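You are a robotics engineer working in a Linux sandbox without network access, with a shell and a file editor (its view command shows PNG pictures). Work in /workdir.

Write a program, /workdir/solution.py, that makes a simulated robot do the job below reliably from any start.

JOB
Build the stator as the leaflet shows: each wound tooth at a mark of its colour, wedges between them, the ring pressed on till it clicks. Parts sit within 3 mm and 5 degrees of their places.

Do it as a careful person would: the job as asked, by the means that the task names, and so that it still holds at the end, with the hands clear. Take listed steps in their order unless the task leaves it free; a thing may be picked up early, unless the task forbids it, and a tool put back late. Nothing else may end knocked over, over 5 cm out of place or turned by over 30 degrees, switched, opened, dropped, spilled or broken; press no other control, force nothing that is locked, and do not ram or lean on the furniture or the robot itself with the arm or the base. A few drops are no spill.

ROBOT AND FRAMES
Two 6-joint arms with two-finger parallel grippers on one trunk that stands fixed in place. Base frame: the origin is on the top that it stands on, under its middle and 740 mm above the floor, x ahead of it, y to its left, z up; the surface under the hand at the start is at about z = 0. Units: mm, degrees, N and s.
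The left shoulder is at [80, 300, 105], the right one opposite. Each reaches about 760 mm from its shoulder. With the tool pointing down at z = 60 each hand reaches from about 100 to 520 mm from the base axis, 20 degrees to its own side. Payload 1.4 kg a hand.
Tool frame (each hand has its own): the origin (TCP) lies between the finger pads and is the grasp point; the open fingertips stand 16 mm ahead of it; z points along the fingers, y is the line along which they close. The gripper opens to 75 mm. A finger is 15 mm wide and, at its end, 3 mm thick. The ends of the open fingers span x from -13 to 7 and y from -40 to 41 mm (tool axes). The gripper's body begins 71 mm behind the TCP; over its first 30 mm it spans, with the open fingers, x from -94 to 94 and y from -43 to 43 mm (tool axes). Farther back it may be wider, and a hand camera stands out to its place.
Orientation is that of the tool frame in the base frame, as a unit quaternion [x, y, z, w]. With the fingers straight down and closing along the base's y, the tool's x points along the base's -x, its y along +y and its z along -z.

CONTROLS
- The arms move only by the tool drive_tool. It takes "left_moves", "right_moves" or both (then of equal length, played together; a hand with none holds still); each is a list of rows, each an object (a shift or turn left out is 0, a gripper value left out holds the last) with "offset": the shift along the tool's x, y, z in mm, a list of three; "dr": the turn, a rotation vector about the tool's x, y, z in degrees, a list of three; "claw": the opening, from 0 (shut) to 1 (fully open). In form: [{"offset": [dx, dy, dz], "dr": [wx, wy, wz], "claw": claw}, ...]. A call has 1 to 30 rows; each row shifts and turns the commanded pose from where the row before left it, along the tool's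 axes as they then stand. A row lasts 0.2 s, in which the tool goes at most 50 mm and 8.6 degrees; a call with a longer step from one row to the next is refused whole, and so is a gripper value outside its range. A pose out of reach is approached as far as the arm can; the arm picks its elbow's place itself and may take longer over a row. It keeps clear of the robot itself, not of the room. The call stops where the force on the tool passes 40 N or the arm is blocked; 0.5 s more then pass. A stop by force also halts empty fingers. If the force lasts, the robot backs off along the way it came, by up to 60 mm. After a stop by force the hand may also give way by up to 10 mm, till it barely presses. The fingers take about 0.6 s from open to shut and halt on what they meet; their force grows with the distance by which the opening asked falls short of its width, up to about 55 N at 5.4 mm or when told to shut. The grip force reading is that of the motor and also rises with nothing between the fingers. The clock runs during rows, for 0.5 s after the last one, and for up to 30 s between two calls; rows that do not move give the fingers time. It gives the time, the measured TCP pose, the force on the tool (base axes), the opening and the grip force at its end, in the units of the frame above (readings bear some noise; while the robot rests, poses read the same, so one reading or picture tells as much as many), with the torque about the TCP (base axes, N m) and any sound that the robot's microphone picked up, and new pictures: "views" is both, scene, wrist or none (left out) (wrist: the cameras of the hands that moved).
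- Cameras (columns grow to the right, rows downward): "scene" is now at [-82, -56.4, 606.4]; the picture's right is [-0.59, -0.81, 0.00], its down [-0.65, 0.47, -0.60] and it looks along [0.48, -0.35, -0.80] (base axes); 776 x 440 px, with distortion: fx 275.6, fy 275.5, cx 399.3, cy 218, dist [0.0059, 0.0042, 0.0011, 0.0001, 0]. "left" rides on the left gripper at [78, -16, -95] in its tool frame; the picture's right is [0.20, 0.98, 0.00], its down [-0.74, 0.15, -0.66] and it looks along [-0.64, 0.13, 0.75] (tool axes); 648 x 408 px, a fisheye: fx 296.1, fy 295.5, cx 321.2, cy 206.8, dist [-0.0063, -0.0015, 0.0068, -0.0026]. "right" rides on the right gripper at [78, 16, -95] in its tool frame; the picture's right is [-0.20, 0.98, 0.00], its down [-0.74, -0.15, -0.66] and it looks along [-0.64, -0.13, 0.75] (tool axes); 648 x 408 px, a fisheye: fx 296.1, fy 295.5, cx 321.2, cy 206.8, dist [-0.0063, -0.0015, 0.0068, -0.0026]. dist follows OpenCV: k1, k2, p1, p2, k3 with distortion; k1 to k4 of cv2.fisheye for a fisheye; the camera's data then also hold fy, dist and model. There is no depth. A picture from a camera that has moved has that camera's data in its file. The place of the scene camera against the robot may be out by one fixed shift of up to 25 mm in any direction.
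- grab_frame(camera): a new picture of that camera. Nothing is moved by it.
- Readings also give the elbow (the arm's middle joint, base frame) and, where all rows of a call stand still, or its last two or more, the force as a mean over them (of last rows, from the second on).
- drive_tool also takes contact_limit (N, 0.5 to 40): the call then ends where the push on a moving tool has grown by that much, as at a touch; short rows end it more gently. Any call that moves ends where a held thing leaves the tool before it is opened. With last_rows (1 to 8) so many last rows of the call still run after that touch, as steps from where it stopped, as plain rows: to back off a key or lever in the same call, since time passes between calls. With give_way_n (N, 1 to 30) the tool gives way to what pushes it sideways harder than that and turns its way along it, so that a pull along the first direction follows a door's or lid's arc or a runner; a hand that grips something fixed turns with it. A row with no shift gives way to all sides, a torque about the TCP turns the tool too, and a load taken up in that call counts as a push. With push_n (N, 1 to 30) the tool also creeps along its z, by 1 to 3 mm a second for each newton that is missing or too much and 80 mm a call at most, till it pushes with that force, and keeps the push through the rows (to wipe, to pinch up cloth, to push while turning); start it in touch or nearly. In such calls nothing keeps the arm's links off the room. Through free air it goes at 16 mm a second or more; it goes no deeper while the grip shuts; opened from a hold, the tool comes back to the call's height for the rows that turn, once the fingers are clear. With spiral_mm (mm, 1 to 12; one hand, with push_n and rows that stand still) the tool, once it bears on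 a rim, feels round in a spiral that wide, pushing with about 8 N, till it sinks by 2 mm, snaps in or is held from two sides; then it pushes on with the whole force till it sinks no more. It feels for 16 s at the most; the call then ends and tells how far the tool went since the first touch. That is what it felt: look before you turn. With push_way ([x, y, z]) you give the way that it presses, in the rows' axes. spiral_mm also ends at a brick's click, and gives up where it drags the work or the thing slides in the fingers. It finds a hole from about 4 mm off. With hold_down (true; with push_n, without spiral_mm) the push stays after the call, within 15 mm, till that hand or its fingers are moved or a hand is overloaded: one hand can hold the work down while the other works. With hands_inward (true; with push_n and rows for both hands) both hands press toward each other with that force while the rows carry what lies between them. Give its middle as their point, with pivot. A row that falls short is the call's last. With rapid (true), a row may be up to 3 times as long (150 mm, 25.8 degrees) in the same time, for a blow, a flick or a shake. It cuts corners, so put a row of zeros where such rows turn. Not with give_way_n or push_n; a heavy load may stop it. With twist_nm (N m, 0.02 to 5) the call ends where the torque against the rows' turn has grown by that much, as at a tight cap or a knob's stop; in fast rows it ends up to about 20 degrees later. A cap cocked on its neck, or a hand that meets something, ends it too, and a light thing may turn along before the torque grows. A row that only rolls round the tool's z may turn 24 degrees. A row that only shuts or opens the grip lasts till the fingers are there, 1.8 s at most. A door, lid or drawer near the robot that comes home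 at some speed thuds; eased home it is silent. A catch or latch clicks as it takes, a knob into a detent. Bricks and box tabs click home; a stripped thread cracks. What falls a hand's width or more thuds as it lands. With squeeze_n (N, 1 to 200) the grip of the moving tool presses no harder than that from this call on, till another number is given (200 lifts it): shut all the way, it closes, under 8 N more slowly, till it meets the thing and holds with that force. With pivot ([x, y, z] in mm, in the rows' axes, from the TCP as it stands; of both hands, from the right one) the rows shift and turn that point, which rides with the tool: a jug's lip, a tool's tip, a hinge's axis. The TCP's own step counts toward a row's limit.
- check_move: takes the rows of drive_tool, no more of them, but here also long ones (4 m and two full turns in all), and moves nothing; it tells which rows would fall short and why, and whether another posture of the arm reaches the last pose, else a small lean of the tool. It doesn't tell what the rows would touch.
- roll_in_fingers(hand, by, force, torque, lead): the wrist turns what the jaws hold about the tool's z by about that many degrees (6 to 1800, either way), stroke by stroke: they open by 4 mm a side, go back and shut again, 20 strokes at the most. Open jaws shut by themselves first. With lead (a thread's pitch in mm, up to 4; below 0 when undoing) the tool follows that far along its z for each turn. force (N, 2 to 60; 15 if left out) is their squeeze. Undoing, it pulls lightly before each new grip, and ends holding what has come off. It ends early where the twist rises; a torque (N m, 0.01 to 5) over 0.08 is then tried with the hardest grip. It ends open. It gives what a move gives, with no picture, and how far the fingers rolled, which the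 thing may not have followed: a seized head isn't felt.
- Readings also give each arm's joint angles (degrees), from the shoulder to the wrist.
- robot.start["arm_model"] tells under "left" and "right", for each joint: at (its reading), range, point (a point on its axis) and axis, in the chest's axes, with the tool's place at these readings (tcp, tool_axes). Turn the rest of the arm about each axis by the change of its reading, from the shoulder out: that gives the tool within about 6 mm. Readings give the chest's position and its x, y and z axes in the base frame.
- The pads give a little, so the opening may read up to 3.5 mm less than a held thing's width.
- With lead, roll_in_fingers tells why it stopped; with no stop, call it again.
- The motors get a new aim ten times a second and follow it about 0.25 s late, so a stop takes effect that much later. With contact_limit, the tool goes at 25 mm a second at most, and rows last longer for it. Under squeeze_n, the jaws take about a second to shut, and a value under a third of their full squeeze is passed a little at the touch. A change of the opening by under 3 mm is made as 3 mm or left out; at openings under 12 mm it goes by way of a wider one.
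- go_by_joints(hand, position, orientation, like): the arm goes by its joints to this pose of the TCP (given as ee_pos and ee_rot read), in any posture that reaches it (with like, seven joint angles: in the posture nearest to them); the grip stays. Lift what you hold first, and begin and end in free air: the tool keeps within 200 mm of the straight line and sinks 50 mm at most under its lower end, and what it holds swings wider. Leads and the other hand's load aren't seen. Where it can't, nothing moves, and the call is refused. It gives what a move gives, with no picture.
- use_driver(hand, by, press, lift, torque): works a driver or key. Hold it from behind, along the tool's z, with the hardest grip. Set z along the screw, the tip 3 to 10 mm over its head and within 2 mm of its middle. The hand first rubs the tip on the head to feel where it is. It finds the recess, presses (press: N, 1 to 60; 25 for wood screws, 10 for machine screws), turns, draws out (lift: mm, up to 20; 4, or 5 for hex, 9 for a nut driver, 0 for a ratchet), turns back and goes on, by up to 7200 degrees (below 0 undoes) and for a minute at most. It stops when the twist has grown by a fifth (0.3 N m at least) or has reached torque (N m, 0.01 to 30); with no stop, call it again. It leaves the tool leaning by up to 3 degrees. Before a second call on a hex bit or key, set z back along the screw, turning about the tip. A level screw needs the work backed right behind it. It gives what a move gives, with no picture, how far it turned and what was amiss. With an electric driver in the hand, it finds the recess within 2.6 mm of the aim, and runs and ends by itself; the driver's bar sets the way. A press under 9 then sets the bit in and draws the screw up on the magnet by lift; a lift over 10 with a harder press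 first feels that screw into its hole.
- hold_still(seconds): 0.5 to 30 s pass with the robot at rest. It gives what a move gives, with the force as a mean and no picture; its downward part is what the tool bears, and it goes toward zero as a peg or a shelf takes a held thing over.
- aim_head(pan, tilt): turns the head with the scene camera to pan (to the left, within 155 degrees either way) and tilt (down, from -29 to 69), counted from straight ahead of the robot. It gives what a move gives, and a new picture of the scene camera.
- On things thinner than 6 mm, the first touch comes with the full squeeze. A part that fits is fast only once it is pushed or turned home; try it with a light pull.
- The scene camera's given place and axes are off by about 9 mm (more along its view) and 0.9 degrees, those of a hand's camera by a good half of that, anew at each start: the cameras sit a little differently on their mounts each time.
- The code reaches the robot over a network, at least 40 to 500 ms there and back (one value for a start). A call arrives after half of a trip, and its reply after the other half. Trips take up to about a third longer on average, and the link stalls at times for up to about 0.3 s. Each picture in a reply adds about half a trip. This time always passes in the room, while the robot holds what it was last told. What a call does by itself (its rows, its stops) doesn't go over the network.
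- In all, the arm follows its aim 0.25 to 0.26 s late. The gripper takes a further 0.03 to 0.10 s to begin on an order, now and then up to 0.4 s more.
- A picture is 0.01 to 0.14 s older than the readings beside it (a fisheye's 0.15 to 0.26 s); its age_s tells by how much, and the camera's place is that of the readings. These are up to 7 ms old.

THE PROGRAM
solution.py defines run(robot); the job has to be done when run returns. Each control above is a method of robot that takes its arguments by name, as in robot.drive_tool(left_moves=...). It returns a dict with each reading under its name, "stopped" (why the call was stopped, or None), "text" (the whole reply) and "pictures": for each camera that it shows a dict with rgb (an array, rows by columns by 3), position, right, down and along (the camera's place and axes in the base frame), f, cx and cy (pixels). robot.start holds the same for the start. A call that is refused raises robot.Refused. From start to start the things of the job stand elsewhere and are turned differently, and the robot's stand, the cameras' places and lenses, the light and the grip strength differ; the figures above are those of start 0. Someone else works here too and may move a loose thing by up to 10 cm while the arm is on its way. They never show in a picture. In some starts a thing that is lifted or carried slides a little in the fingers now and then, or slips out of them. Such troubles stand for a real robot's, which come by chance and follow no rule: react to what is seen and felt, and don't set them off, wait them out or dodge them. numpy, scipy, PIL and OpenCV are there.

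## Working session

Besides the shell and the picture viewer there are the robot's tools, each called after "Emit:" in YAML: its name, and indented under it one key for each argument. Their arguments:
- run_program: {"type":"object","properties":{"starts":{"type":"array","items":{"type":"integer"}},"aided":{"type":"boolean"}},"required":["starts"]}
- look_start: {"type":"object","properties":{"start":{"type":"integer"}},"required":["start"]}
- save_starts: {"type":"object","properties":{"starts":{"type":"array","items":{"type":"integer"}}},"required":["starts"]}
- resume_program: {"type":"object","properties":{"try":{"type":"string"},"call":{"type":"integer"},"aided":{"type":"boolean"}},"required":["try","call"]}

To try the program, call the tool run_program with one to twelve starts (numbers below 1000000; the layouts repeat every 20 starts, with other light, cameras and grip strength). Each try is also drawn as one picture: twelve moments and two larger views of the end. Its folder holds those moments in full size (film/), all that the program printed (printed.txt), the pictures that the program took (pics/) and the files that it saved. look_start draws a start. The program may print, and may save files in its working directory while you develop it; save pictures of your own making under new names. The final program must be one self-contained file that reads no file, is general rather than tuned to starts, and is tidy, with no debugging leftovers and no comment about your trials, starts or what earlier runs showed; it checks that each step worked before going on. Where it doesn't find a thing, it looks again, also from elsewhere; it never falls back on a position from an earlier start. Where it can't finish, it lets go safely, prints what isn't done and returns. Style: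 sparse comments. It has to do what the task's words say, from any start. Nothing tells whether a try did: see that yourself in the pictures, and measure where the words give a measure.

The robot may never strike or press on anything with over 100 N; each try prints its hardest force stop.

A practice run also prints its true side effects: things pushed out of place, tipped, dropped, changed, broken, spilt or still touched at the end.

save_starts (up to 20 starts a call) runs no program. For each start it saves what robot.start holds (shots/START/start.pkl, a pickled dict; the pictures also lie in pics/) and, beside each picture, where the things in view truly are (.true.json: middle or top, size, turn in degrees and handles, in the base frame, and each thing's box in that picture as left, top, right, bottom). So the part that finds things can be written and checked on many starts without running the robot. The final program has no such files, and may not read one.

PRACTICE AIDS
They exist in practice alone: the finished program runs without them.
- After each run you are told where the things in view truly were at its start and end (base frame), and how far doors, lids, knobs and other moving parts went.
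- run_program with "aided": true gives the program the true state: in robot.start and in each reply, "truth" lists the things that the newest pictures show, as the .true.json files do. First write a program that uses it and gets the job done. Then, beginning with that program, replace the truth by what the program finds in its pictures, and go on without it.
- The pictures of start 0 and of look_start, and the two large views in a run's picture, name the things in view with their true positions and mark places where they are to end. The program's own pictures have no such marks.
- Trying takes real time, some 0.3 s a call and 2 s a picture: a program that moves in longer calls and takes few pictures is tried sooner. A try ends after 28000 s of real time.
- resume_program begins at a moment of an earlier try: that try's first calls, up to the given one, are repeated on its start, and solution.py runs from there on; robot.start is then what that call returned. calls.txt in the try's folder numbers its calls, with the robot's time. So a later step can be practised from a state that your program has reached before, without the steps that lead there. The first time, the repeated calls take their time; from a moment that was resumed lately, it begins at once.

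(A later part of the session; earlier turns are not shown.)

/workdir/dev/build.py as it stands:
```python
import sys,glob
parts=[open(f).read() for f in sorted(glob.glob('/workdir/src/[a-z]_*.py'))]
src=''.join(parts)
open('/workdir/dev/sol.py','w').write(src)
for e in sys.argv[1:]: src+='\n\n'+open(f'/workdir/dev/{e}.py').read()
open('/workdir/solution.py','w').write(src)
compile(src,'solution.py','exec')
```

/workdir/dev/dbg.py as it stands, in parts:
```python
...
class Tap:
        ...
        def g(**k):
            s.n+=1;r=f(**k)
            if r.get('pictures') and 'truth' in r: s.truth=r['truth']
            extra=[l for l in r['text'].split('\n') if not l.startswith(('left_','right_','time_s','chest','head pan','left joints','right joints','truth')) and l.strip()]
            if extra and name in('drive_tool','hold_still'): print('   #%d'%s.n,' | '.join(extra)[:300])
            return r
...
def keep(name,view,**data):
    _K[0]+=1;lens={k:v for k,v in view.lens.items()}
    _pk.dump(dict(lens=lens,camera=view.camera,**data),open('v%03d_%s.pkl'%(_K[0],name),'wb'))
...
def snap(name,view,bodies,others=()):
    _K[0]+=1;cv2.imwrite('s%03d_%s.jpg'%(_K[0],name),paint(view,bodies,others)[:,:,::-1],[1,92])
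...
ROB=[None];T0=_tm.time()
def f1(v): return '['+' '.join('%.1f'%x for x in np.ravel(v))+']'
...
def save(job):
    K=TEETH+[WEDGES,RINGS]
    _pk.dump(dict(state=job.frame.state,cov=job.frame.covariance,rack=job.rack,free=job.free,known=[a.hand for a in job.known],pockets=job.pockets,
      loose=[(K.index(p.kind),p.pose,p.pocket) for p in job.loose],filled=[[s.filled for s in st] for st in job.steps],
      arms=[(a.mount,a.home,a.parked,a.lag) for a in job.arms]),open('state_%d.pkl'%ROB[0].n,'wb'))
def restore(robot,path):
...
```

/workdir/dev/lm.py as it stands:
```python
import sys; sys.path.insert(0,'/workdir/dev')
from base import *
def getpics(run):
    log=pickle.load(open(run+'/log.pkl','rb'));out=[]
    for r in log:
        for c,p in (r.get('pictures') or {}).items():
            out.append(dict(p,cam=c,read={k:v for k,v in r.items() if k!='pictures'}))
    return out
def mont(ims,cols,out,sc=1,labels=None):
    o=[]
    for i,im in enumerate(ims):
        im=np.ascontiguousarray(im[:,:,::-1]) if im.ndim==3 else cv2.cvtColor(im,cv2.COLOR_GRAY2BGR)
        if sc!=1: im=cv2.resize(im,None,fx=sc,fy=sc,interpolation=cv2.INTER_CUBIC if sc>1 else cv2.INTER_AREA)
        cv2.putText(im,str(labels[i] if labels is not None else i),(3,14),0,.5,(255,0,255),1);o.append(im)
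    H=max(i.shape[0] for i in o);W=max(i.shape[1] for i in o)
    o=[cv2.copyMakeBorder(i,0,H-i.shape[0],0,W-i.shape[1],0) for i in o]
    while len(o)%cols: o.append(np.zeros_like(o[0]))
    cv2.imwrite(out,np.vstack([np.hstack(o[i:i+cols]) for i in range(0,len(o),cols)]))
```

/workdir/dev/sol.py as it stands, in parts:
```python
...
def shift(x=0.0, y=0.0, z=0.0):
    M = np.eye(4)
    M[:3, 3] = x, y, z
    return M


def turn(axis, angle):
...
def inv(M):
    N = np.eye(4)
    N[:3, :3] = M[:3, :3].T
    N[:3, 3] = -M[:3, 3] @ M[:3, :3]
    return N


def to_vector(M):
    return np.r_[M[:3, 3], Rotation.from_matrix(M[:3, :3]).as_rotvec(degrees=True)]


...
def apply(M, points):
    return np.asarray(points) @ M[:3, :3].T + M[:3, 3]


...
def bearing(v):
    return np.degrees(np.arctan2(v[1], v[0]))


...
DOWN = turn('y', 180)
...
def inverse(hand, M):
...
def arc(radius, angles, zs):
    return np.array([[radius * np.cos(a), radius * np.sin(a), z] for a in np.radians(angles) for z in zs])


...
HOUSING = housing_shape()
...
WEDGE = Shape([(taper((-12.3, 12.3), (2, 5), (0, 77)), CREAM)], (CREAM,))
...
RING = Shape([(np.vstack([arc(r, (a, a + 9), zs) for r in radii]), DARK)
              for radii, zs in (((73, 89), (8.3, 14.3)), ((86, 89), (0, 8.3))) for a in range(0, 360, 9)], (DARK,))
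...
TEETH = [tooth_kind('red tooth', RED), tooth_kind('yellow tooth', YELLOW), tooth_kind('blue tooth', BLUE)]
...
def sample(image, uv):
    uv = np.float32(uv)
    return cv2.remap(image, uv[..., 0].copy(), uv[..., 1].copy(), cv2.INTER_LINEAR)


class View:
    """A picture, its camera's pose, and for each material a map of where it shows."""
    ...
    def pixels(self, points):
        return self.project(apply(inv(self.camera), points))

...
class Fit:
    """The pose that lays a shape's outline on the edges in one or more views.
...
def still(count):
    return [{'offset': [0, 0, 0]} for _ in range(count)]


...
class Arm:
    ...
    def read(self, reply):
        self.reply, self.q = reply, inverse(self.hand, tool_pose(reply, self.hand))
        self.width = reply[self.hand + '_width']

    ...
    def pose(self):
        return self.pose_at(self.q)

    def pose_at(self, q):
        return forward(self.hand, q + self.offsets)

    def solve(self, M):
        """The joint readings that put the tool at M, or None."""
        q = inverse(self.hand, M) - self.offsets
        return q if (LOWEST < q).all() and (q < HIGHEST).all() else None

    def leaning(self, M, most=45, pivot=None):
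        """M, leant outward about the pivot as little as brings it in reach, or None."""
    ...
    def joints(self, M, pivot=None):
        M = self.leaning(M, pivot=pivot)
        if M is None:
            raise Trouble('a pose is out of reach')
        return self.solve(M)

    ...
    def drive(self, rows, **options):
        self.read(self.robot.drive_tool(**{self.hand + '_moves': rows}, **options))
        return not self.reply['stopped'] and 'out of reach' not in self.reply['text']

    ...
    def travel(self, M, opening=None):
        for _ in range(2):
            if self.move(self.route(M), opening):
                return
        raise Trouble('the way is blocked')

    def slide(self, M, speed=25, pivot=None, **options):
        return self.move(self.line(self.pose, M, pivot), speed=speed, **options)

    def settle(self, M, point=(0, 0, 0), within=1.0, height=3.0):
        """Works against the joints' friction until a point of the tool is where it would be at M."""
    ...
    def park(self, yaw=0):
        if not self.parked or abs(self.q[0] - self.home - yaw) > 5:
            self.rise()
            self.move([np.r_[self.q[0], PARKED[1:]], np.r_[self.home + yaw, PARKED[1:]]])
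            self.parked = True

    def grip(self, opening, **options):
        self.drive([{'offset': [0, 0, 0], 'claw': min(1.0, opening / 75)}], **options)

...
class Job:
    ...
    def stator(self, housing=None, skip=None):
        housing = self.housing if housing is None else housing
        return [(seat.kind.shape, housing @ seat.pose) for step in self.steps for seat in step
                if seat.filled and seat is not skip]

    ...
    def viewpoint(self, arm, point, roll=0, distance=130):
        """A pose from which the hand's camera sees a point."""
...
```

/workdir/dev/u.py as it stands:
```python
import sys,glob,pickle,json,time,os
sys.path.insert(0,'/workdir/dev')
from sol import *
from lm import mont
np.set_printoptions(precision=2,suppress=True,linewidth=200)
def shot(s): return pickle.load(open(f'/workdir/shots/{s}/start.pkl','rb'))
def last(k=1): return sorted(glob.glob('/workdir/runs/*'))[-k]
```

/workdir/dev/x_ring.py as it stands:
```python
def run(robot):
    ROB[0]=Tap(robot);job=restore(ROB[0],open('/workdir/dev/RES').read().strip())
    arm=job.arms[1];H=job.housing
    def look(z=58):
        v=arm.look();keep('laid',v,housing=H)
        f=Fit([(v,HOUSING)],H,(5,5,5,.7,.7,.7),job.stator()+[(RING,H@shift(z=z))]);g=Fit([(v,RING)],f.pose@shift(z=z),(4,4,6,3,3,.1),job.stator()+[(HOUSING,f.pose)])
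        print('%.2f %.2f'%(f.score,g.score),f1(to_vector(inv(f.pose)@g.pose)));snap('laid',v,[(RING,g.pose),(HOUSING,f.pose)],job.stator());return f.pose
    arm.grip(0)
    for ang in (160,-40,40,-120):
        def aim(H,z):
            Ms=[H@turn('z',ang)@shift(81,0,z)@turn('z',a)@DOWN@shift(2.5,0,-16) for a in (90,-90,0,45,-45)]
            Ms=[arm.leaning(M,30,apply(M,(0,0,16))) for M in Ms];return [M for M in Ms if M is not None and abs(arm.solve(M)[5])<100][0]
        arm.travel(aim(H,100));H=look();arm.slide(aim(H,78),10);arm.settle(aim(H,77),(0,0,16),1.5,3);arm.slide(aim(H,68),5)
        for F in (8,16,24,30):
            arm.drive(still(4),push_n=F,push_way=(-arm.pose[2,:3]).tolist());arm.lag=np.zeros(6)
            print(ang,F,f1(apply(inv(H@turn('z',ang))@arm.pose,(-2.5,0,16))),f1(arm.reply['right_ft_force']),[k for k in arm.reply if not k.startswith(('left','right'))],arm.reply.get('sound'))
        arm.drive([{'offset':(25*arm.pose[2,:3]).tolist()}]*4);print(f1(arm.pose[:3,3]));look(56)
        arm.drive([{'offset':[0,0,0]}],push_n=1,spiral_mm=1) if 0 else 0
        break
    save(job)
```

Emit:
resume_program:
  try: "019_start16"
  call: 535
  aided: true

```text
start 16: the program ran to its end; ended at 774 s after 13 calls; force stops 0; side effects: none; picture: runs/020_start16/film.png
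truly, at the start (base frame, mm): red wound tooth middle [284.0, 59.0, 34.0], turned 25.0 degrees; yellow wound tooth middle [160.0, 271.0, 34.0], turned -31.0 degrees; blue wound tooth middle [494.0, 158.0, 34.0], turned 5.0 degrees; red wound tooth middle [155.0, 114.0, 34.0], turned 37.0 degrees; yellow wound tooth middle [294.0, 274.0, 34.0], turned -7.0 degrees; blue wound tooth middle [476.0, 298.0, 34.0], turned -14.0 degrees; red wound tooth middle [265.0, 177.0, 34.0], turned -175.0 degrees; yellow wound tooth middle [462.0, 225.0, 34.0], turned -15.0 degrees; blue wound tooth middle [385.0, 138.0, 34.0], turned 12.0 degrees; cream spacer wedge middle [160.0, -189.0, 45.0], turned -61.0 degrees; cream spacer wedge middle [186.0, -234.0, 45.0], turned -61.0 degrees; cream spacer wedge middle [211.0, -280.0, 45.0], turned -61.0 degrees; cream spacer wedge middle [195.0, -169.0, 45.0], turned -61.0 degrees; cream spacer wedge middle [221.0, -215.0, 45.0], turned -61.0 degrees; cream spacer wedge middle [246.0, -260.0, 45.0], turned -61.0 degrees; cream spacer wedge middle [230.0, -150.0, 45.0], turned -61.0 degrees
truly, at the end (base frame, mm): red wound tooth middle [384.0, -110.0, 42.0], turned -60.0 degrees; yellow wound tooth middle [310.0, -98.0, 42.0], turned -140.0 degrees; blue wound tooth middle [344.0, -118.0, 42.0], turned -100.0 degrees; red wound tooth middle [385.0, -9.0, 42.0], turned 60.0 degrees; yellow wound tooth middle [344.0, -2.0, 42.0], turned 100.0 degrees; blue wound tooth middle [310.0, -22.0, 42.0], turned 142.0 degrees; red wound tooth middle [297.0, -60.0, 42.0], turned 180.0 degrees; yellow wound tooth middle [410.0, -81.0, 42.0], turned -19.0 degrees; blue wound tooth middle [410.0, -40.0, 42.0], turned 20.0 degrees; cream spacer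 wedge middle [302.0, -40.0, 47.0], turned 162.0 degrees; cream spacer wedge middle [398.0, -97.0, 47.0], turned -39.0 degrees; cream spacer wedge middle [364.0, -115.0, 47.0], turned -81.0 degrees; cream spacer wedge middle [364.0, -6.0, 47.0], turned 81.0 degrees; cream spacer wedge middle [301.0, -80.0, 47.0], turned -160.0 degrees; cream spacer wedge middle [325.0, -111.0, 47.0], turned -120.0 degrees; cream spacer wedge middle [325.0, -8.0, 47.0], turned 120.0 degrees
0.97 0.68 [-0.3 -0.6 57.2 0.6 -0.5 0.0]
160 8 [81.9 -1.3 71.6] [2.8 -0.2 7.4] ['stopped', 'text', 'time_s', 'chest position', 'chest axes', 'head pan, tilt', 'truth', 'pictures'] None
160 16 [81.6 -1.3 71.3] [1.1 -1.2 14.6] ['stopped', 'text', 'time_s', 'chest position', 'chest axes', 'head pan, tilt', 'truth', 'pictures'] None
160 24 [81.5 -1.1 70.9] [1.1 -3.1 20.5] ['stopped', 'text', 'time_s', 'chest position', 'chest axes', 'head pan, tilt', 'truth', 'pictures'] None
160 30 [82.1 -1.2 68.1] [0.1 -5.5 26.0] ['stopped', 'text', 'time_s', 'chest position', 'chest axes', 'head pan, tilt', 'truth', 'pictures'] None
[303.7 -97.3 140.4]
0.87 0.79 [0.1 -0.2 57.3 0.7 -0.3 0.0]
```

```bash
cd /workdir; export OMP_NUM_THREADS=1; python - <<'E'
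p='dev/x_ring.py';s=open(p).read()
s=s.replace("for F in (8,16,24,30):","for F in (12,24,30,30,30):")
s=s.replace("arm.drive(still(4),push_n=F,push_way=(-arm.pose[2,:3]).tolist())","arm.drive(still(8),push_n=F,push_way=(-arm.pose[2,:3]).tolist(),hold_down=True)")
s=s.replace(",[k for k in arm.reply if not k.startswith(('left','right'))],arm.reply.get('sound'))",");look(56)")
open(p,'w').write(s)
E
python dev/build.py dbg x_ring
```

```text
(no output)
```

Emit:
resume_program:
  try: "019_start16"
  call: 535
  aided: true

```text
start 16: the program ran to its end; ended at 784 s after 19 calls; force stops 0; side effects: none; picture: runs/021_start16/film.png
truly, at the start (base frame, mm): red wound tooth middle [284.0, 59.0, 34.0], turned 25.0 degrees; yellow wound tooth middle [160.0, 271.0, 34.0], turned -31.0 degrees; blue wound tooth middle [494.0, 158.0, 34.0], turned 5.0 degrees; red wound tooth middle [155.0, 114.0, 34.0], turned 37.0 degrees; yellow wound tooth middle [294.0, 274.0, 34.0], turned -7.0 degrees; blue wound tooth middle [476.0, 298.0, 34.0], turned -14.0 degrees; red wound tooth middle [265.0, 177.0, 34.0], turned -175.0 degrees; yellow wound tooth middle [462.0, 225.0, 34.0], turned -15.0 degrees; blue wound tooth middle [385.0, 138.0, 34.0], turned 12.0 degrees; cream spacer wedge middle [160.0, -189.0, 45.0], turned -61.0 degrees; cream spacer wedge middle [186.0, -234.0, 45.0], turned -61.0 degrees; cream spacer wedge middle [211.0, -280.0, 45.0], turned -61.0 degrees; cream spacer wedge middle [195.0, -169.0, 45.0], turned -61.0 degrees; cream spacer wedge middle [221.0, -215.0, 45.0], turned -61.0 degrees; cream spacer wedge middle [246.0, -260.0, 45.0], turned -61.0 degrees; cream spacer wedge middle [230.0, -150.0, 45.0],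 turned -61.0 degrees
truly, at the end (base frame, mm): red wound tooth middle [384.0, -110.0, 42.0], turned -60.0 degrees; yellow wound tooth middle [310.0, -98.0, 42.0], turned -140.0 degrees; blue wound tooth middle [344.0, -118.0, 42.0], turned -100.0 degrees; red wound tooth middle [385.0, -9.0, 42.0], turned 60.0 degrees; yellow wound tooth middle [344.0, -2.0, 42.0], turned 100.0 degrees; blue wound tooth middle [310.0, -22.0, 42.0], turned 142.0 degrees; red wound tooth middle [297.0, -60.0, 42.0], turned 180.0 degrees; yellow wound tooth middle [410.0, -81.0, 42.0], turned -19.0 degrees; blue wound tooth middle [410.0, -40.0, 42.0], turned 20.0 degrees; cream spacer wedge middle [302.0, -40.0, 47.0], turned 162.0 degrees; cream spacer wedge middle [398.0, -97.0, 47.0], turned -39.0 degrees; cream spacer wedge middle [364.0, -115.0, 47.0], turned -81.0 degrees; cream spacer wedge middle [364.0, -6.0, 47.0], turned 81.0 degrees; cream spacer wedge middle [301.0, -80.0, 47.0], turned -160.0 degrees; cream spacer wedge middle [325.0, -111.0, 47.0], turned -120.0 degrees; cream spacer wedge middle [325.0, -8.0, 47.0], turned 120.0 degrees
0.96 0.68 [-0.2 -0.5 57.4 0.5 -0.5 -0.0]
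160 12 [82.0 -0.6 71.5] [1.4 -0.9 11.5]
0.97 0.70 [0.1 -0.5 59.3 -0.6 -2.1 0.0]
160 24 [81.9 -1.1 71.2] [0.9 -3.3 23.5]
0.99 0.72 [0.3 -0.4 58.2 -0.2 -1.6 -0.0]
160 30 [83.9 -1.2 66.5] [-1.4 -4.4 30.6]
0.88 0.61 [1.0 -0.8 56.0 0.5 -0.7 0.0]
160 30 [83.8 -1.3 66.4] [-0.6 -5.0 31.0]
0.88 0.59 [1.2 -0.6 56.1 0.6 -0.6 0.0]
160 30 [83.6 -1.3 66.4] [-0.8 -5.0 30.8]
0.88 0.59 [1.3 -0.6 56.3 0.6 -0.6 0.0]
[304.3 -98.3 129.1]
0.86 0.77 [0.4 -0.3 57.2 0.6 -0.3 0.0]
```

```bash
cd /workdir; export OMP_NUM_THREADS=1; cat > dev/t.py <<'E'
from u import *
R='/workdir/runs/021_start16/'
N=sorted(glob.glob(R+'v*.pkl'));print(len(N))
ims=[(255*(pickle.load(open(n,'rb'))['lens']['rgb']/255.)**.6).astype(np.uint8)[:300,40:440] for n in [N[1],N[2],N[3],N[0]]]
mont(ims,2,'/workdir/dev/a.png',1.7)
E
python dev/t.py
```

```text
7
```

View /workdir/dev/a.png

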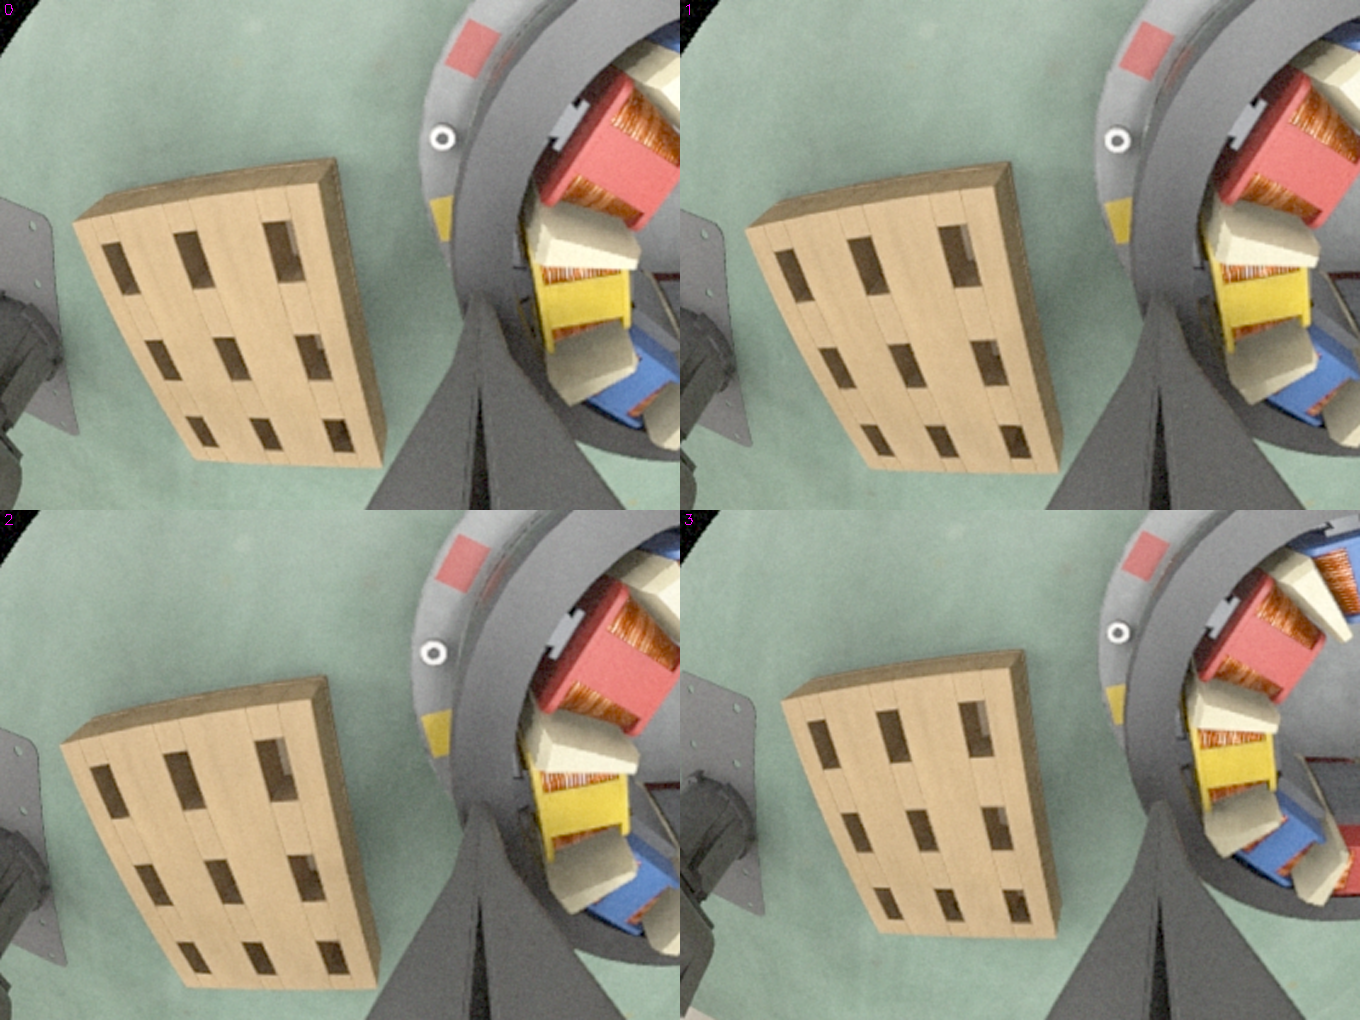

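```bash
cd /workdir; export OMP_NUM_THREADS=1; cat > dev/x_ring.py <<'E'
def run(robot):
    ROB[0]=Tap(robot);job=restore(ROB[0],open('/workdir/dev/RES').read().strip())
    arm=job.arms[1];H=job.housing
    def look(z=58):
        v=arm.look();keep('laid',v,housing=H)
        f=Fit([(v,HOUSING)],H,(5,5,5,.7,.7,.7),job.stator()+[(RING,H@shift(z=z))]);g=Fit([(v,RING)],f.pose@shift(z=z),(4,4,6,3,3,.1),job.stator()+[(HOUSING,f.pose)])
        print('%.2f %.2f'%(f.score,g.score),f1(to_vector(inv(f.pose)@g.pose)));snap('laid',v,[(RING,g.pose),(HOUSING,f.pose)],job.stator());return f.pose
    for ang in (-80,):
        def aim(H,z):
            M=H@turn('z',ang)@shift(70,0,z)@DOWN@shift(2.5,0,-16)
            print(f1(arm.joints(M)));return arm.leaning(M,30,apply(M,(0,0,16)))
        arm.travel(aim(H,100),75);H=look();arm.slide(aim(H,80),10);arm.settle(aim(H,78),(0,0,16),1,3);arm.slide(aim(H,68),5)
        for F in (8,16,24,30,30):
            arm.drive(still(8),push_n=F,push_way=(-arm.pose[2,:3]).tolist(),hold_down=True);arm.lag=np.zeros(6)
            print(ang,F,f1(apply(inv(H@turn('z',ang))@arm.pose,(-2.5,0,16))),f1(arm.reply['right_ft_force']));look(56)
        arm.drive([{'offset':(25*arm.pose[2,:3]).tolist()}]*4);print(f1(arm.pose[:3,3]));look(56)
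    save(job)
E
python - <<'E'
s=open('/workdir/dev/x_ring.py').read().replace("for ang in (-80,)","for ang in (-20,)");open('/workdir/dev/x_ring.py','w').write(s)
E
python dev/build.py dbg x_ring; cat > dev/t.py <<'E'
from u import *
H=shift(365,-52)@turn('z',61.6)
for ang in range(-180,180,20): print(ang,inverse('right',H@turn('z',ang)@shift(70,0,100)@DOWN@shift(2.5,0,-16)).round(),inverse('left',H@turn('z',ang)@shift(70,0,100)@DOWN@shift(2.5,0,-16)).round())
E
python dev/t.py
```

```text
-180 [  31.    5.  102.   74.   -0. -149.] [-61.  63.  14. 103.  -0. -58.]
-160 [  25.   10.   95.   74.   -0. -124.] [-58.  64.  14. 101.  -0. -40.]
-140 [  23.   18.   85.   76.   -0. -101.] [-55.  65.  14. 101.  -0. -24.]
-120 [ 23.  28.  72.  80.  -0. -81.] [-51.  65.  14. 100.  -0.  -8.]
-100 [ 24.  38.  56.  86.  -0. -63.] [-47.  65.  14. 100.  -0.   9.]
-80 [ 27.  51.  33.  96.  -0. -46.] [-43.  65.  14. 101.  -0.  25.]
-60 [ 31.  61.  14. 104.  -0. -29.] [-40.  64.  14. 102.  -0.  42.]
-40 [ 35.  62.  14. 103.  -0. -14.] [-37.  63.  14. 103.  -0.  59.]
-20 [ 40.  62.  14. 103.  -0.   2.] [-36.  61.  14. 105.  -0.  77.]
0 [ 44.  62.  14. 104.  -0.  18.] [-35.  41.  51.  88.  -0.  97.]
20 [ 48.  61.  14. 104.  -0.  33.] [-37.  30.  69.  81.  -0. 119.]
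40 [52. 47. 40. 93. -0. 50.] [-41.  22.  80.  78.  -0. 142.]
60 [54. 35. 60. 84. -0. 67.] [-46.  19.  85.  76.  -0. 168.]
80 [56. 25. 76. 79. -0. 86.] [ -52.   19.   85.   77.   -0. -166.]
100 [ 55.  16.  88.  76.  -0. 107.] [ -58.   23.   79.   78.   -0. -141.]
120 [ 52.   9.  97.  74.  -0. 130.] [ -61.   30.   68.   82.   -0. -117.]
140 [ 46.   4. 103.  73.  -0. 156.] [-63.  42.  50.  89.  -0. -96.]
160 [  38.    2.  104.   73.   -0. -177.] [-63.  61.  14. 105.  -0. -76.]
```

```bash
cd /workdir; sed -i 's/for ang in (-20,)/for ang in (-120,)/' dev/x_ring.py; python dev/build.py dbg x_ring
```

```text
(no output)
```

Emit:
resume_program:
  try: "019_start16"
  call: 535
  aided: true

```text
start 16: the program ran to its end; ended at 782 s after 19 calls; force stops 0; side effects: none; picture: runs/022_start16/film.png
truly, at the start (base frame, mm): red wound tooth middle [284.0, 59.0, 34.0], turned 25.0 degrees; yellow wound tooth middle [160.0, 271.0, 34.0], turned -31.0 degrees; blue wound tooth middle [494.0, 158.0, 34.0], turned 5.0 degrees; red wound tooth middle [155.0, 114.0, 34.0], turned 37.0 degrees; yellow wound tooth middle [294.0, 274.0, 34.0], turned -7.0 degrees; blue wound tooth middle [476.0, 298.0, 34.0], turned -14.0 degrees; red wound tooth middle [265.0, 177.0, 34.0], turned -175.0 degrees; yellow wound tooth middle [462.0, 225.0, 34.0], turned -15.0 degrees; blue wound tooth middle [385.0, 138.0, 34.0], turned 12.0 degrees; cream spacer wedge middle [160.0, -189.0, 45.0], turned -61.0 degrees; cream spacer wedge middle [186.0, -234.0, 45.0], turned -61.0 degrees; cream spacer wedge middle [211.0, -280.0, 45.0], turned -61.0 degrees; cream spacer wedge middle [195.0, -169.0, 45.0], turned -61.0 degrees; cream spacer wedge middle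 [221.0, -215.0, 45.0], turned -61.0 degrees; cream spacer wedge middle [246.0, -260.0, 45.0], turned -61.0 degrees; cream spacer wedge middle [230.0, -150.0, 45.0], turned -61.0 degrees
truly, at the end (base frame, mm): red wound tooth middle [384.0, -110.0, 42.0], turned -60.0 degrees; yellow wound tooth middle [310.0, -98.0, 42.0], turned -140.0 degrees; blue wound tooth middle [344.0, -118.0, 42.0], turned -100.0 degrees; red wound tooth middle [385.0, -9.0, 42.0], turned 60.0 degrees; yellow wound tooth middle [344.0, -2.0, 42.0], turned 100.0 degrees; blue wound tooth middle [310.0, -22.0, 42.0], turned 142.0 degrees; red wound tooth middle [297.0, -60.0, 42.0], turned 180.0 degrees; yellow wound tooth middle [410.0, -81.0, 42.0], turned -19.0 degrees; blue wound tooth middle [410.0, -40.0, 42.0], turned 20.0 degrees; cream spacer wedge middle [302.0, -40.0, 47.0], turned 162.0 degrees; cream spacer wedge middle [398.0, -97.0, 47.0], turned -39.0 degrees; cream spacer wedge middle [364.0, -115.0, 47.0], turned -81.0 degrees; cream spacer wedge middle [364.0, -6.0, 47.0], turned 81.0 degrees; cream spacer wedge middle [301.0, -80.0, 47.0], turned -160.0 degrees; cream spacer wedge middle [325.0, -111.0, 47.0], turned -120.0 degrees; cream spacer wedge middle [325.0, -8.0, 47.0], turned 120.0 degrees
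[22.3 27.7 72.5 83.0 -2.0 -83.4]
0.00 0.71 [-2.3 -1.7 56.9 0.5 0.4 -0.0]
[22.3 27.5 77.3 78.4 -2.0 -83.4]
[22.3 27.5 77.8 78.0 -2.0 -83.4]
[22.3 27.6 79.9 75.7 -2.0 -83.4]
-120 8 [70.3 0.1 71.7] [3.8 0.5 9.6]
0.00 0.98 [-0.5 0.2 57.6 1.5 -0.2 -0.0]
-120 16 [70.1 0.0 72.1] [4.5 0.2 15.7]
0.00 0.98 [-0.5 0.4 56.5 0.8 -0.0 -0.0]
-120 24 [70.8 0.0 72.4] [3.4 -1.8 22.3]
0.00 0.99 [-1.0 0.0 55.5 0.3 0.0 -0.0]
-120 30 [70.3 -1.4 71.1] [1.5 -3.1 29.0]
0.00 0.97 [-2.3 0.0 53.0 1.6 0.2 0.0]
-120 30 [70.2 -1.9 68.2] [1.9 -4.9 31.2]
0.00 0.97 [-1.7 0.9 49.9 1.5 1.6 0.0]
[404.2 -103.1 118.7]
0.00 0.88 [-2.3 -0.5 56.9 1.0 0.2 -0.0]
```

```bash
cd /workdir; python - <<'E'
s=open('/workdir/dev/x_ring.py').read().replace("for F in (8,16,24,30,30):","for F in (20,30,30,30,30,0,0,0):")
s=s.replace("            arm.drive(still(8),push_n=F,push_way=(-arm.pose[2,:3]).tolist(),hold_down=True);arm.lag=np.zeros(6)\n","""            if F: arm.drive(still(8),push_n=F,push_way=(-arm.pose[2,:3]).tolist())
            else: arm.drive([{'offset':[0,0,1.5]}]*4)
""").replace(";look(56)\n        arm.drive([{'offset':(25","\n        arm.drive([{'offset':(30").replace(";print(f1(arm.pose[:3,3]));look(56)",";print(f1(arm.pose[:3,3]));arm.lag=np.zeros(6);arm.travel(job.viewpoint(arm,apply(H,(0,0,70)),0,90),75);look(55)")
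open('/workdir/dev/x_ring.py','w').write(s)
E
python dev/build.py dbg x_ring
```

```text
(no output)
```

Emit:
resume_program:
  try: "019_start16"
  call: 535
  aided: true

```text
start 16: the program ran to its end; ended at 786 s after 18 calls; force stops 1, the hardest at 40 N; side effects: none; picture: runs/023_start16/film.png
truly, at the start (base frame, mm): red wound tooth middle [284.0, 59.0, 34.0], turned 25.0 degrees; yellow wound tooth middle [160.0, 271.0, 34.0], turned -31.0 degrees; blue wound tooth middle [494.0, 158.0, 34.0], turned 5.0 degrees; red wound tooth middle [155.0, 114.0, 34.0], turned 37.0 degrees; yellow wound tooth middle [294.0, 274.0, 34.0], turned -7.0 degrees; blue wound tooth middle [476.0, 298.0, 34.0], turned -14.0 degrees; red wound tooth middle [265.0, 177.0, 34.0], turned -175.0 degrees; yellow wound tooth middle [462.0, 225.0, 34.0], turned -15.0 degrees; blue wound tooth middle [385.0, 138.0, 34.0], turned 12.0 degrees; cream spacer wedge middle [160.0, -189.0, 45.0], turned -61.0 degrees; cream spacer wedge middle [186.0, -234.0, 45.0], turned -61.0 degrees; cream spacer wedge middle [211.0, -280.0, 45.0], turned -61.0 degrees; cream spacer wedge middle [195.0, -169.0, 45.0], turned -61.0 degrees; cream spacer wedge middle [221.0, -215.0, 45.0], turned -61.0 degrees; cream spacer wedge middle [246.0, -260.0, 45.0], turned -61.0 degrees; cream spacer wedge middle [230.0, -150.0, 45.0], turned -61.0 degrees
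truly, at the end (base frame, mm): red wound tooth middle [384.0, -110.0, 42.0], turned -60.0 degrees; yellow wound tooth middle [310.0, -98.0, 42.0], turned -140.0 degrees; blue wound tooth middle [344.0, -118.0, 42.0], turned -100.0 degrees; red wound tooth middle [385.0, -9.0, 42.0], turned 60.0 degrees; yellow wound tooth middle [344.0, -2.0, 42.0], turned 100.0 degrees; blue wound tooth middle [310.0, -22.0, 42.0], turned 142.0 degrees; red wound tooth middle [297.0, -60.0, 42.0], turned 180.0 degrees; yellow wound tooth middle [410.0, -81.0, 42.0], turned -19.0 degrees; blue wound tooth middle [410.0, -40.0, 42.0], turned 20.0 degrees; cream spacer wedge middle [302.0, -40.0, 47.0], turned 162.0 degrees; cream spacer wedge middle [398.0, -97.0, 47.0], turned -39.0 degrees; cream spacer wedge middle [364.0, -115.0, 47.0], turned -81.0 degrees; cream spacer wedge middle [364.0, -6.0, 47.0], turned 81.0 degrees; cream spacer wedge middle [301.0, -80.0, 47.0], turned -160.0 degrees; cream spacer wedge middle [325.0, -111.0, 47.0], turned -120.0 degrees; cream spacer wedge middle [325.0, -8.0, 47.0], turned 120.0 degrees
[22.3 27.7 72.5 83.0 -2.0 -83.4]
0.00 0.71 [-2.3 -1.7 56.9 0.5 0.4 -0.0]
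[22.3 27.5 77.3 78.4 -2.0 -83.4]
[22.3 27.5 77.8 78.0 -2.0 -83.4]
[22.3 27.6 79.9 75.7 -2.0 -83.4]
-120 20 [70.1 1.0 72.6] [3.2 -1.4 17.3]
-120 30 [70.2 -0.7 71.5] [2.8 -2.2 28.0]
-120 30 [70.3 -0.9 69.3] [2.1 -4.3 30.0]
-120 30 [70.1 -0.9 68.3] [2.3 -3.9 30.9]
-120 30 [70.1 -0.9 68.3] [1.2 -3.6 31.7]
-120 0 [70.2 -0.9 68.5] [1.6 -4.7 34.9]
-120 0 [70.1 -0.9 68.3] [2.2 -5.0 37.8]
   #15 stops so far: 1, the hardest at 40 N | stopped in row 3 (right hand): the force on the tool passed its limit at 40 N (the readings are from after the stop); the commanded pose is now the measured one
-120 0 [69.7 -1.6 75.5] [-1.0 -0.3 2.4]
   #16 right hand out of reach, approached as far as the arm can: row 3 (row 3: joint 4 at its end (1 is at the shoulder); short by 5.0 mm and 0.0 degrees) | stops so far: 1, the hardest at 40 N
[400.9 -106.8 169.3]
   #17 stops so far: 1, the hardest at 40 N
0.80 0.83 [-0.2 -0.5 56.4 0.1 0.3 0.0]
```

```bash
cd /workdir; cat > dev/x_ring.py <<'E'
def run(robot):
    ROB[0]=Tap(robot);job=restore(ROB[0],open('/workdir/dev/RES').read().strip())
    arm=job.arms[1];H=job.housing;eye=job.arms[0]
    arm.park()
    M=shift(325,95,75)@turn('z',-80)@turn('y',-25)@DOWN
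    eye.travel(eye.pose_at(eye.joints(M)),75)
    def look(tag):
        v=eye.look();keep('side',v,housing=H,tag=tag)
    look('free');arm.grip(0)
    for ang in (160,-160,-120):
        def aim(H,z):
            Ms=[H@turn('z',ang)@shift(80,0,z)@turn('z',a)@DOWN@shift(2.5,0,-16) for a in (90,-90,0,45,-45)]
            Ms=[arm.leaning(M,30,apply(M,(0,0,16))) for M in Ms];return [M for M in Ms if M is not None and abs(arm.solve(M)[5])<100][0]
        arm.travel(aim(H,100));v=arm.look();f=Fit([(v,HOUSING)],H,(5,5,5,.7,.7,.7),job.stator()+[(RING,H@shift(z=57))]);G=f.pose
        arm.slide(aim(G,79),10);arm.settle(aim(G,78),(0,0,16),1.5,3);look((ang,0))
        for F in (4,12,20,25,30,30):
            arm.drive(still(8),push_n=F,push_way=(-arm.pose[2,:3]).tolist());arm.lag=np.zeros(6)
            print(ang,F,f1(apply(inv(G@turn('z',ang))@arm.pose,(-2.5,0,16))),f1(arm.reply['right_ft_force']));look((ang,F))
        arm.drive([{'offset':(25*arm.pose[2,:3]).tolist()}]*3);arm.drive([{'offset':[0,0,-2]}]*3,contact_limit=30);look((ang,'off'))
    save(job)
E
python dev/build.py dbg x_ring
```

```text
(no output)
```

Emit:
resume_program:
  try: "019_start16"
  call: 535
  aided: true

```text
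start 16: the program ran to its end; ended at 837 s after 67 calls; force stops 0; side effects: none; picture: runs/024_start16/film.png
truly, at the start (base frame, mm): red wound tooth middle [284.0, 59.0, 34.0], turned 25.0 degrees; yellow wound tooth middle [160.0, 271.0, 34.0], turned -31.0 degrees; blue wound tooth middle [494.0, 158.0, 34.0], turned 5.0 degrees; red wound tooth middle [155.0, 114.0, 34.0], turned 37.0 degrees; yellow wound tooth middle [294.0, 274.0, 34.0], turned -7.0 degrees; blue wound tooth middle [476.0, 298.0, 34.0], turned -14.0 degrees; red wound tooth middle [265.0, 177.0, 34.0], turned -175.0 degrees; yellow wound tooth middle [462.0, 225.0, 34.0], turned -15.0 degrees; blue wound tooth middle [385.0, 138.0, 34.0], turned 12.0 degrees; cream spacer wedge middle [160.0, -189.0, 45.0], turned -61.0 degrees; cream spacer wedge middle [186.0, -234.0, 45.0], turned -61.0 degrees; cream spacer wedge middle [211.0, -280.0, 45.0], turned -61.0 degrees; cream spacer wedge middle [195.0, -169.0, 45.0], turned -61.0 degrees; cream spacer wedge middle [221.0, -215.0, 45.0], turned -61.0 degrees; cream spacer wedge middle [246.0, -260.0, 45.0], turned -61.0 degrees; cream spacer wedge middle [230.0, -150.0, 45.0], turned -61.0 degrees
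truly, at the end (base frame, mm): red wound tooth middle [384.0, -110.0, 42.0], turned -60.0 degrees; yellow wound tooth middle [310.0, -98.0, 42.0], turned -140.0 degrees; blue wound tooth middle [344.0, -118.0, 42.0], turned -100.0 degrees; red wound tooth middle [385.0, -9.0, 42.0], turned 60.0 degrees; yellow wound tooth middle [344.0, -2.0, 42.0], turned 100.0 degrees; blue wound tooth middle [310.0, -22.0, 42.0], turned 142.0 degrees; red wound tooth middle [297.0, -60.0, 42.0], turned 180.0 degrees; yellow wound tooth middle [410.0, -81.0, 42.0], turned -19.0 degrees; blue wound tooth middle [410.0, -40.0, 42.0], turned 20.0 degrees; cream spacer wedge middle [302.0, -40.0, 47.0], turned 162.0 degrees; cream spacer wedge middle [398.0, -97.0, 47.0], turned -39.0 degrees; cream spacer wedge middle [364.0, -115.0, 47.0], turned -81.0 degrees; cream spacer wedge middle [364.0, -6.0, 47.0], turned 81.0 degrees; cream spacer wedge middle [301.0, -80.0, 47.0], turned -160.0 degrees; cream spacer wedge middle [325.0, -111.0, 47.0], turned -120.0 degrees; cream spacer wedge middle [325.0, -8.0, 47.0], turned 120.0 degrees
160 4 [77.9 1.3 72.1] [2.7 1.0 5.2]
160 12 [77.6 1.5 71.7] [1.0 0.0 11.0]
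160 20 [77.6 0.7 71.2] [0.0 -2.4 19.2]
160 25 [77.5 0.6 70.0] [-1.0 -4.1 25.3]
160 30 [79.4 0.1 66.4] [-2.0 -6.2 30.4]
160 30 [79.3 0.0 66.4] [-1.6 -6.0 32.1]
-160 4 [80.4 1.0 71.8] [3.2 1.3 5.4]
-160 12 [80.3 1.0 71.3] [2.6 1.5 10.7]
-160 20 [80.2 1.0 71.0] [1.6 0.3 18.8]
-160 25 [79.7 0.7 70.9] [0.5 -2.4 25.0]
-160 30 [80.3 -1.2 67.3] [0.0 -1.7 29.0]
-160 30 [80.7 -1.4 66.4] [-0.5 -3.0 30.5]
-120 4 [79.4 -4.1 71.9] [2.5 2.0 6.6]
-120 12 [79.9 -4.0 71.6] [3.2 1.9 11.0]
-120 20 [79.8 -4.0 71.1] [2.8 2.5 17.4]
-120 25 [79.8 -4.4 70.9] [0.9 1.6 23.5]
-120 30 [79.9 -5.6 69.6] [1.9 1.2 28.4]
-120 30 [79.7 -6.0 67.1] [0.7 1.8 30.3]
```

```bash
cd /workdir; export OMP_NUM_THREADS=1; cat > dev/t.py <<'E'
from u import *
R='/workdir/runs/024_start16/'
D=[pickle.load(open(n,'rb')) for n in sorted(glob.glob(R+'v*.pkl'))]
v=View(D[0]['lens'],D[0]['camera']);H=D[0]['housing']
st=[(TEETH[k%3].shape,turn('z',40*k)@shift(58.2,0,8)) for k in range(9)]+[(WEDGE,turn('z',40*k+20)@shift(57,0,8)) for k in range(9)]
H=Fit([(v,HOUSING)],H,(5,5,5,.7,.7,.7),[(s,H@M) for s,M in st]+[(RING,H@shift(z=57))]).pose
c=v.pixels(apply(H,(0,0,55))).astype(int);print(c)
for d in D:
    w=View(d['lens'],D[0]['camera']);g=Fit([(w,RING)],H@shift(z=57),(1,1,6,3,3,.1),[(s,H@M) for s,M in st]+[(HOUSING,H)],(4,3,2));print(d['tag'],round(g.score,2),to_vector(inv(H)@g.pose))
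ims=[(255*(d['lens']['rgb']/255.)**.6).astype(np.uint8)[max(0,c[1]-110):c[1]+90,c[0]-130:c[0]+130] for d in [D[1],D[3],D[7],D[8]]]
mont(ims,2,'/workdir/dev/a.png',2.5)
E
python dev/t.py
```

```text
[307 259]
free 0.34 [-0.02  0.08 58.02  0.4  -0.21 -0.  ]
(160, 0) 0.33 [ 0.01 -0.29 59.37  0.32 -0.15  0.  ]
(160, 4) 0.36 [ 0.6  -0.14 61.75 -1.15 -1.42  0.  ]
(160, 12) 0.36 [ 0.78 -0.19 62.05 -1.23 -1.03  0.  ]
(160, 20) 0.36 [ 0.62 -0.21 61.38 -0.68 -0.81  0.  ]
(160, 25) 0.36 [ 0.6  -0.36 61.12 -0.46 -0.91  0.  ]
(160, 30) 0.37 [ 0.66 -0.28 61.06 -0.32 -0.73  0.  ]
(160, 30) 0.37 [ 0.68 -0.17 61.23 -0.31 -0.65  0.  ]
(160, 'off') 0.33 [ 0.21 -0.3  60.46  0.44 -0.21 -0.  ]
(-160, 0) 0.34 [ 0.4  -0.24 60.82  0.32 -0.14  0.  ]
(-160, 4) 0.03 [-0.07  0.04 57.89  1.59  1.33  0.  ]
(-160, 12) 0.38 [ 0.6  -0.01 63.06  0.01 -0.16 -0.  ]
(-160, 20) 0.37 [ 0.37  0.07 62.11  0.26 -0.59 -0.  ]
(-160, 25) 0.21 [ 0.63 -0.23 61.19  0.22 -1.41  0.01]
(-160, 30) 0.36 [ 0.42 -0.05 62.62  0.1  -0.29  0.  ]
(-160, 30) 0.36 [ 0.48 -0.02 62.61  0.13 -0.33  0.  ]
(-160, 'off') 0.33 [ 0.49 -0.23 61.86  0.27  0.12 -0.  ]
(-120, 0) 0.32 [ 0.56 -0.39 62.33  0.09  0.33  0.  ]
(-120, 4) 0.04 [-0.13  0.05 58.71  1.43  1.45 -0.  ]
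(-120, 12) 0.03 [-0.03  0.03 58.54  0.88  1.88  0.  ]
(-120, 20) 0.03 [-0.06  0.04 58.38  0.85  1.96  0.  ]
(-120, 25) 0.04 [-0.05  0.03 58.51  1.26  1.72 -0.  ]
(-120, 30) 0.03 [-0.03  0.02 58.09  0.73  2.22 -0.  ]
(-120, 30) 0.04 [-0.05  0.03 58.16  0.85  2.14 -0.  ]
(-120, 'off') 0.31 [ 0.36 -0.43 62.46  0.26  0.21 -0.  ]
```

View /workdir/dev/a.png

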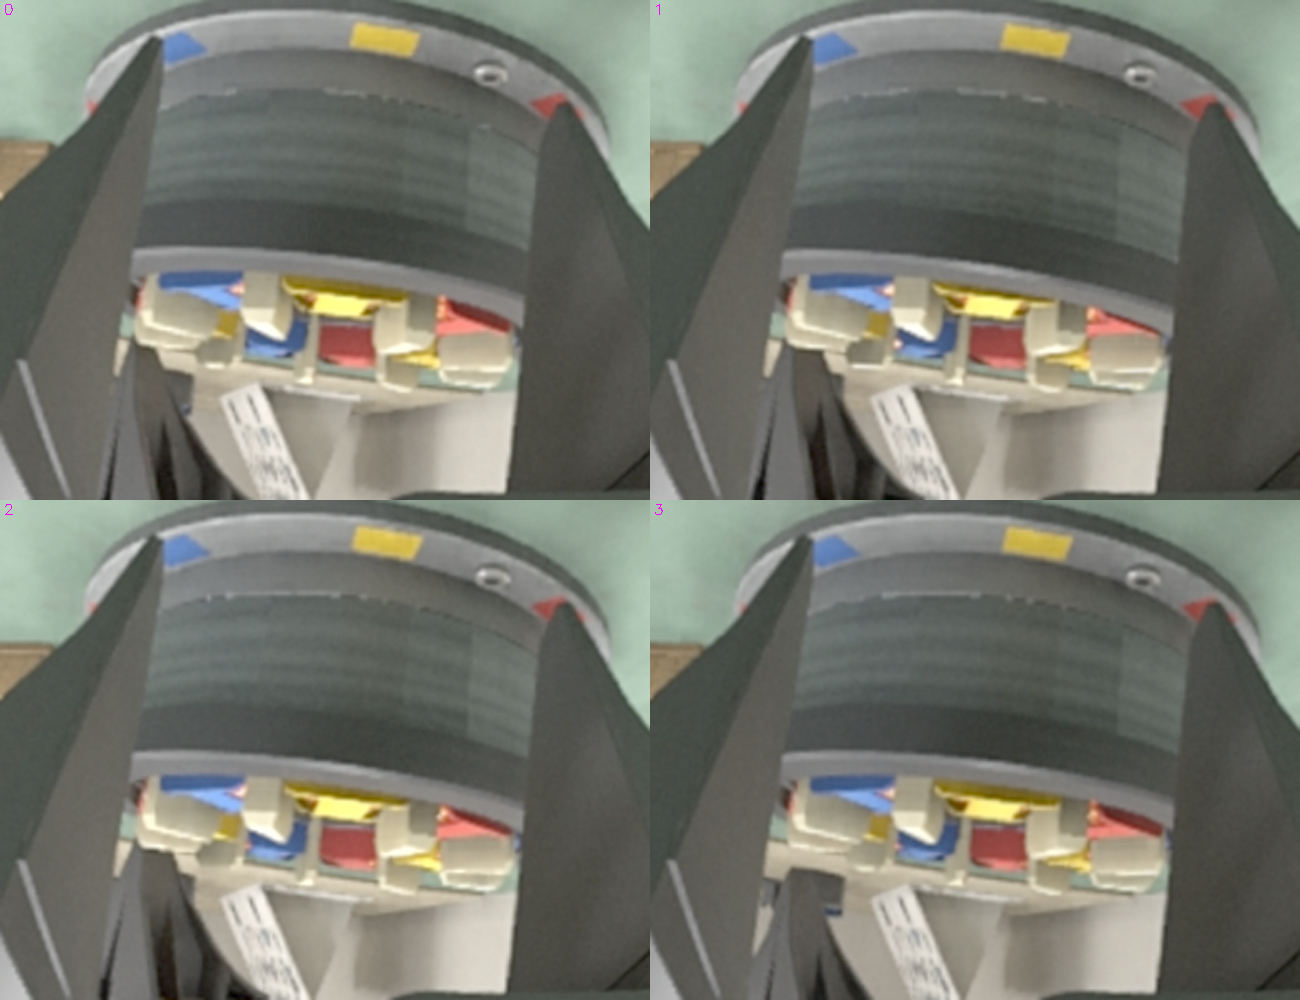

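```bash
cd /workdir; export OMP_NUM_THREADS=1; cat > dev/t.py <<'E'
from u import *
R='/workdir/runs/024_start16/'
D=[pickle.load(open(n,'rb')) for n in sorted(glob.glob(R+'v*.pkl'))]
H0=D[0]['housing']
st=[(TEETH[k%3].shape,turn('z',40*k)@shift(58.2,0,8)) for k in range(9)]+[(WEDGE,turn('z',40*k+20)@shift(57,0,8)) for k in range(9)]
v=View(D[0]['lens'],D[0]['camera']);H=Fit([(v,HOUSING)],H0,(5,5,5,.7,.7,.7),[(s,H0@M) for s,M in st]+[(RING,H0@shift(z=57))]).pose
b=bearing((inv(H)@v.camera)[:3,3]);print('cam bearing',b,(inv(H)@v.camera)[:3,3])
g0=cv2.cvtColor(D[0]['lens']['rgb'],cv2.COLOR_RGB2GRAY).astype(np.float32)
mask=np.zeros(g0.shape,np.uint8);mask[150:190,250:395]=1;mask[268:290,250:340]=1
A=np.arange(-20,35,10)+round(b)
print(A)
for d in D:
    g=cv2.cvtColor(d['lens']['rgb'],cv2.COLOR_RGB2GRAY).astype(np.float32)
    W=np.eye(2,3,dtype=np.float32);_,W=cv2.findTransformECC(g0,g,W,cv2.MOTION_EUCLIDEAN,(3,100,1e-5),mask,3)
    g=cv2.warpAffine(g,W,g.shape[::-1],flags=cv2.INTER_LINEAR+cv2.WARP_INVERSE_MAP)
    zs=np.arange(62,82,.1);o=[]
    for a in A:
        p=np.mean([sample(g,v.pixels(apply(H,arc(89,[a+e],zs)))[None])[0] for e in np.arange(-4,4.1,.5)],0)
        p=np.gradient(cv2.GaussianBlur(p[None],(0,0),5)[0]);o.append(zs[p.argmax()])
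    print(d['tag'],np.array(o).round(1),W[:,2].round(1))
E
python dev/t.py
```

```text
cam bearing 44.57805501228337 [189.71 186.94 125.29]
[25 35 45 55 65 75]
free [71.2 80.9 81.  71.3 71.3 71.3] [ 0. -0.]
(160, 0) [71.3 81.  81.  71.5 71.5 71.5] [1.5 0.5]
(160, 4) [74.4 81.  81.1 73.  72.5 72. ] [2.1 0.3]
(160, 12) [74.1 81.  81.1 72.9 72.4 71.9] [2.1 0.5]
(160, 20) [73.3 80.9 81.1 72.6 72.2 71.8] [1.8 1.2]
(160, 25) [73.  80.9 81.1 72.5 72.1 71.8] [2.3 1. ]
(160, 30) [72.7 81.  81.1 72.3 72.  71.8] [2.7 0.9]
(160, 30) [72.7 81.  81.1 72.3 72.  71.8] [2.9 1. ]
(160, 'off') [71.5 80.9 81.1 71.7 71.6 71.6] [2.1 2.2]
(-160, 0) [80.5 81.  81.1 71.6 71.6 71.6] [2.3 2.5]
(-160, 4) [76.2 76.4 81.1 76.6 76.3 76.1] [2.4 2.6]
(-160, 12) [73.7 81.  81.1 73.5 73.4 73.2] [2.7 2.6]
(-160, 20) [73.3 81.  81.1 73.2 72.9 72.6] [2.6 2.8]
(-160, 25) [73.3 81.  81.1 73.1 72.9 72.6] [2.8 2.8]
(-160, 30) [73.2 80.9 81.1 73.1 73.  72.7] [3.  2.9]
(-160, 30) [73.2 81.  81.1 73.1 73.  72.8] [3.  2.9]
(-160, 'off') [80.4 80.9 81.1 71.7 71.5 71.6] [3.  3.4]
(-120, 0) [80.3 81.  81.1 71.7 71.8 71.6] [3.4 3.3]
(-120, 4) [76.3 81.  81.1 76.7 76.5 76.2] [3.1 3.7]
(-120, 12) [76.2 81.  81.1 76.6 76.4 76.2] [3.3 3.5]
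(-120, 20) [76.  81.1 81.1 76.5 76.3 76.1] [3.5 3.4]
(-120, 25) [75.8 81.  81.1 76.4 76.2 76. ] [3.8 3.3]
(-120, 30) [75.7 81.  81.1 76.2 76.2 76. ] [3.9 3.3]
(-120, 30) [75.7 81.  81.1 76.2 76.2 75.9] [3.8 3.6]
(-120, 'off') [71.4 80.9 81.  71.7 71.7 71.6] [4.  3.7]
```

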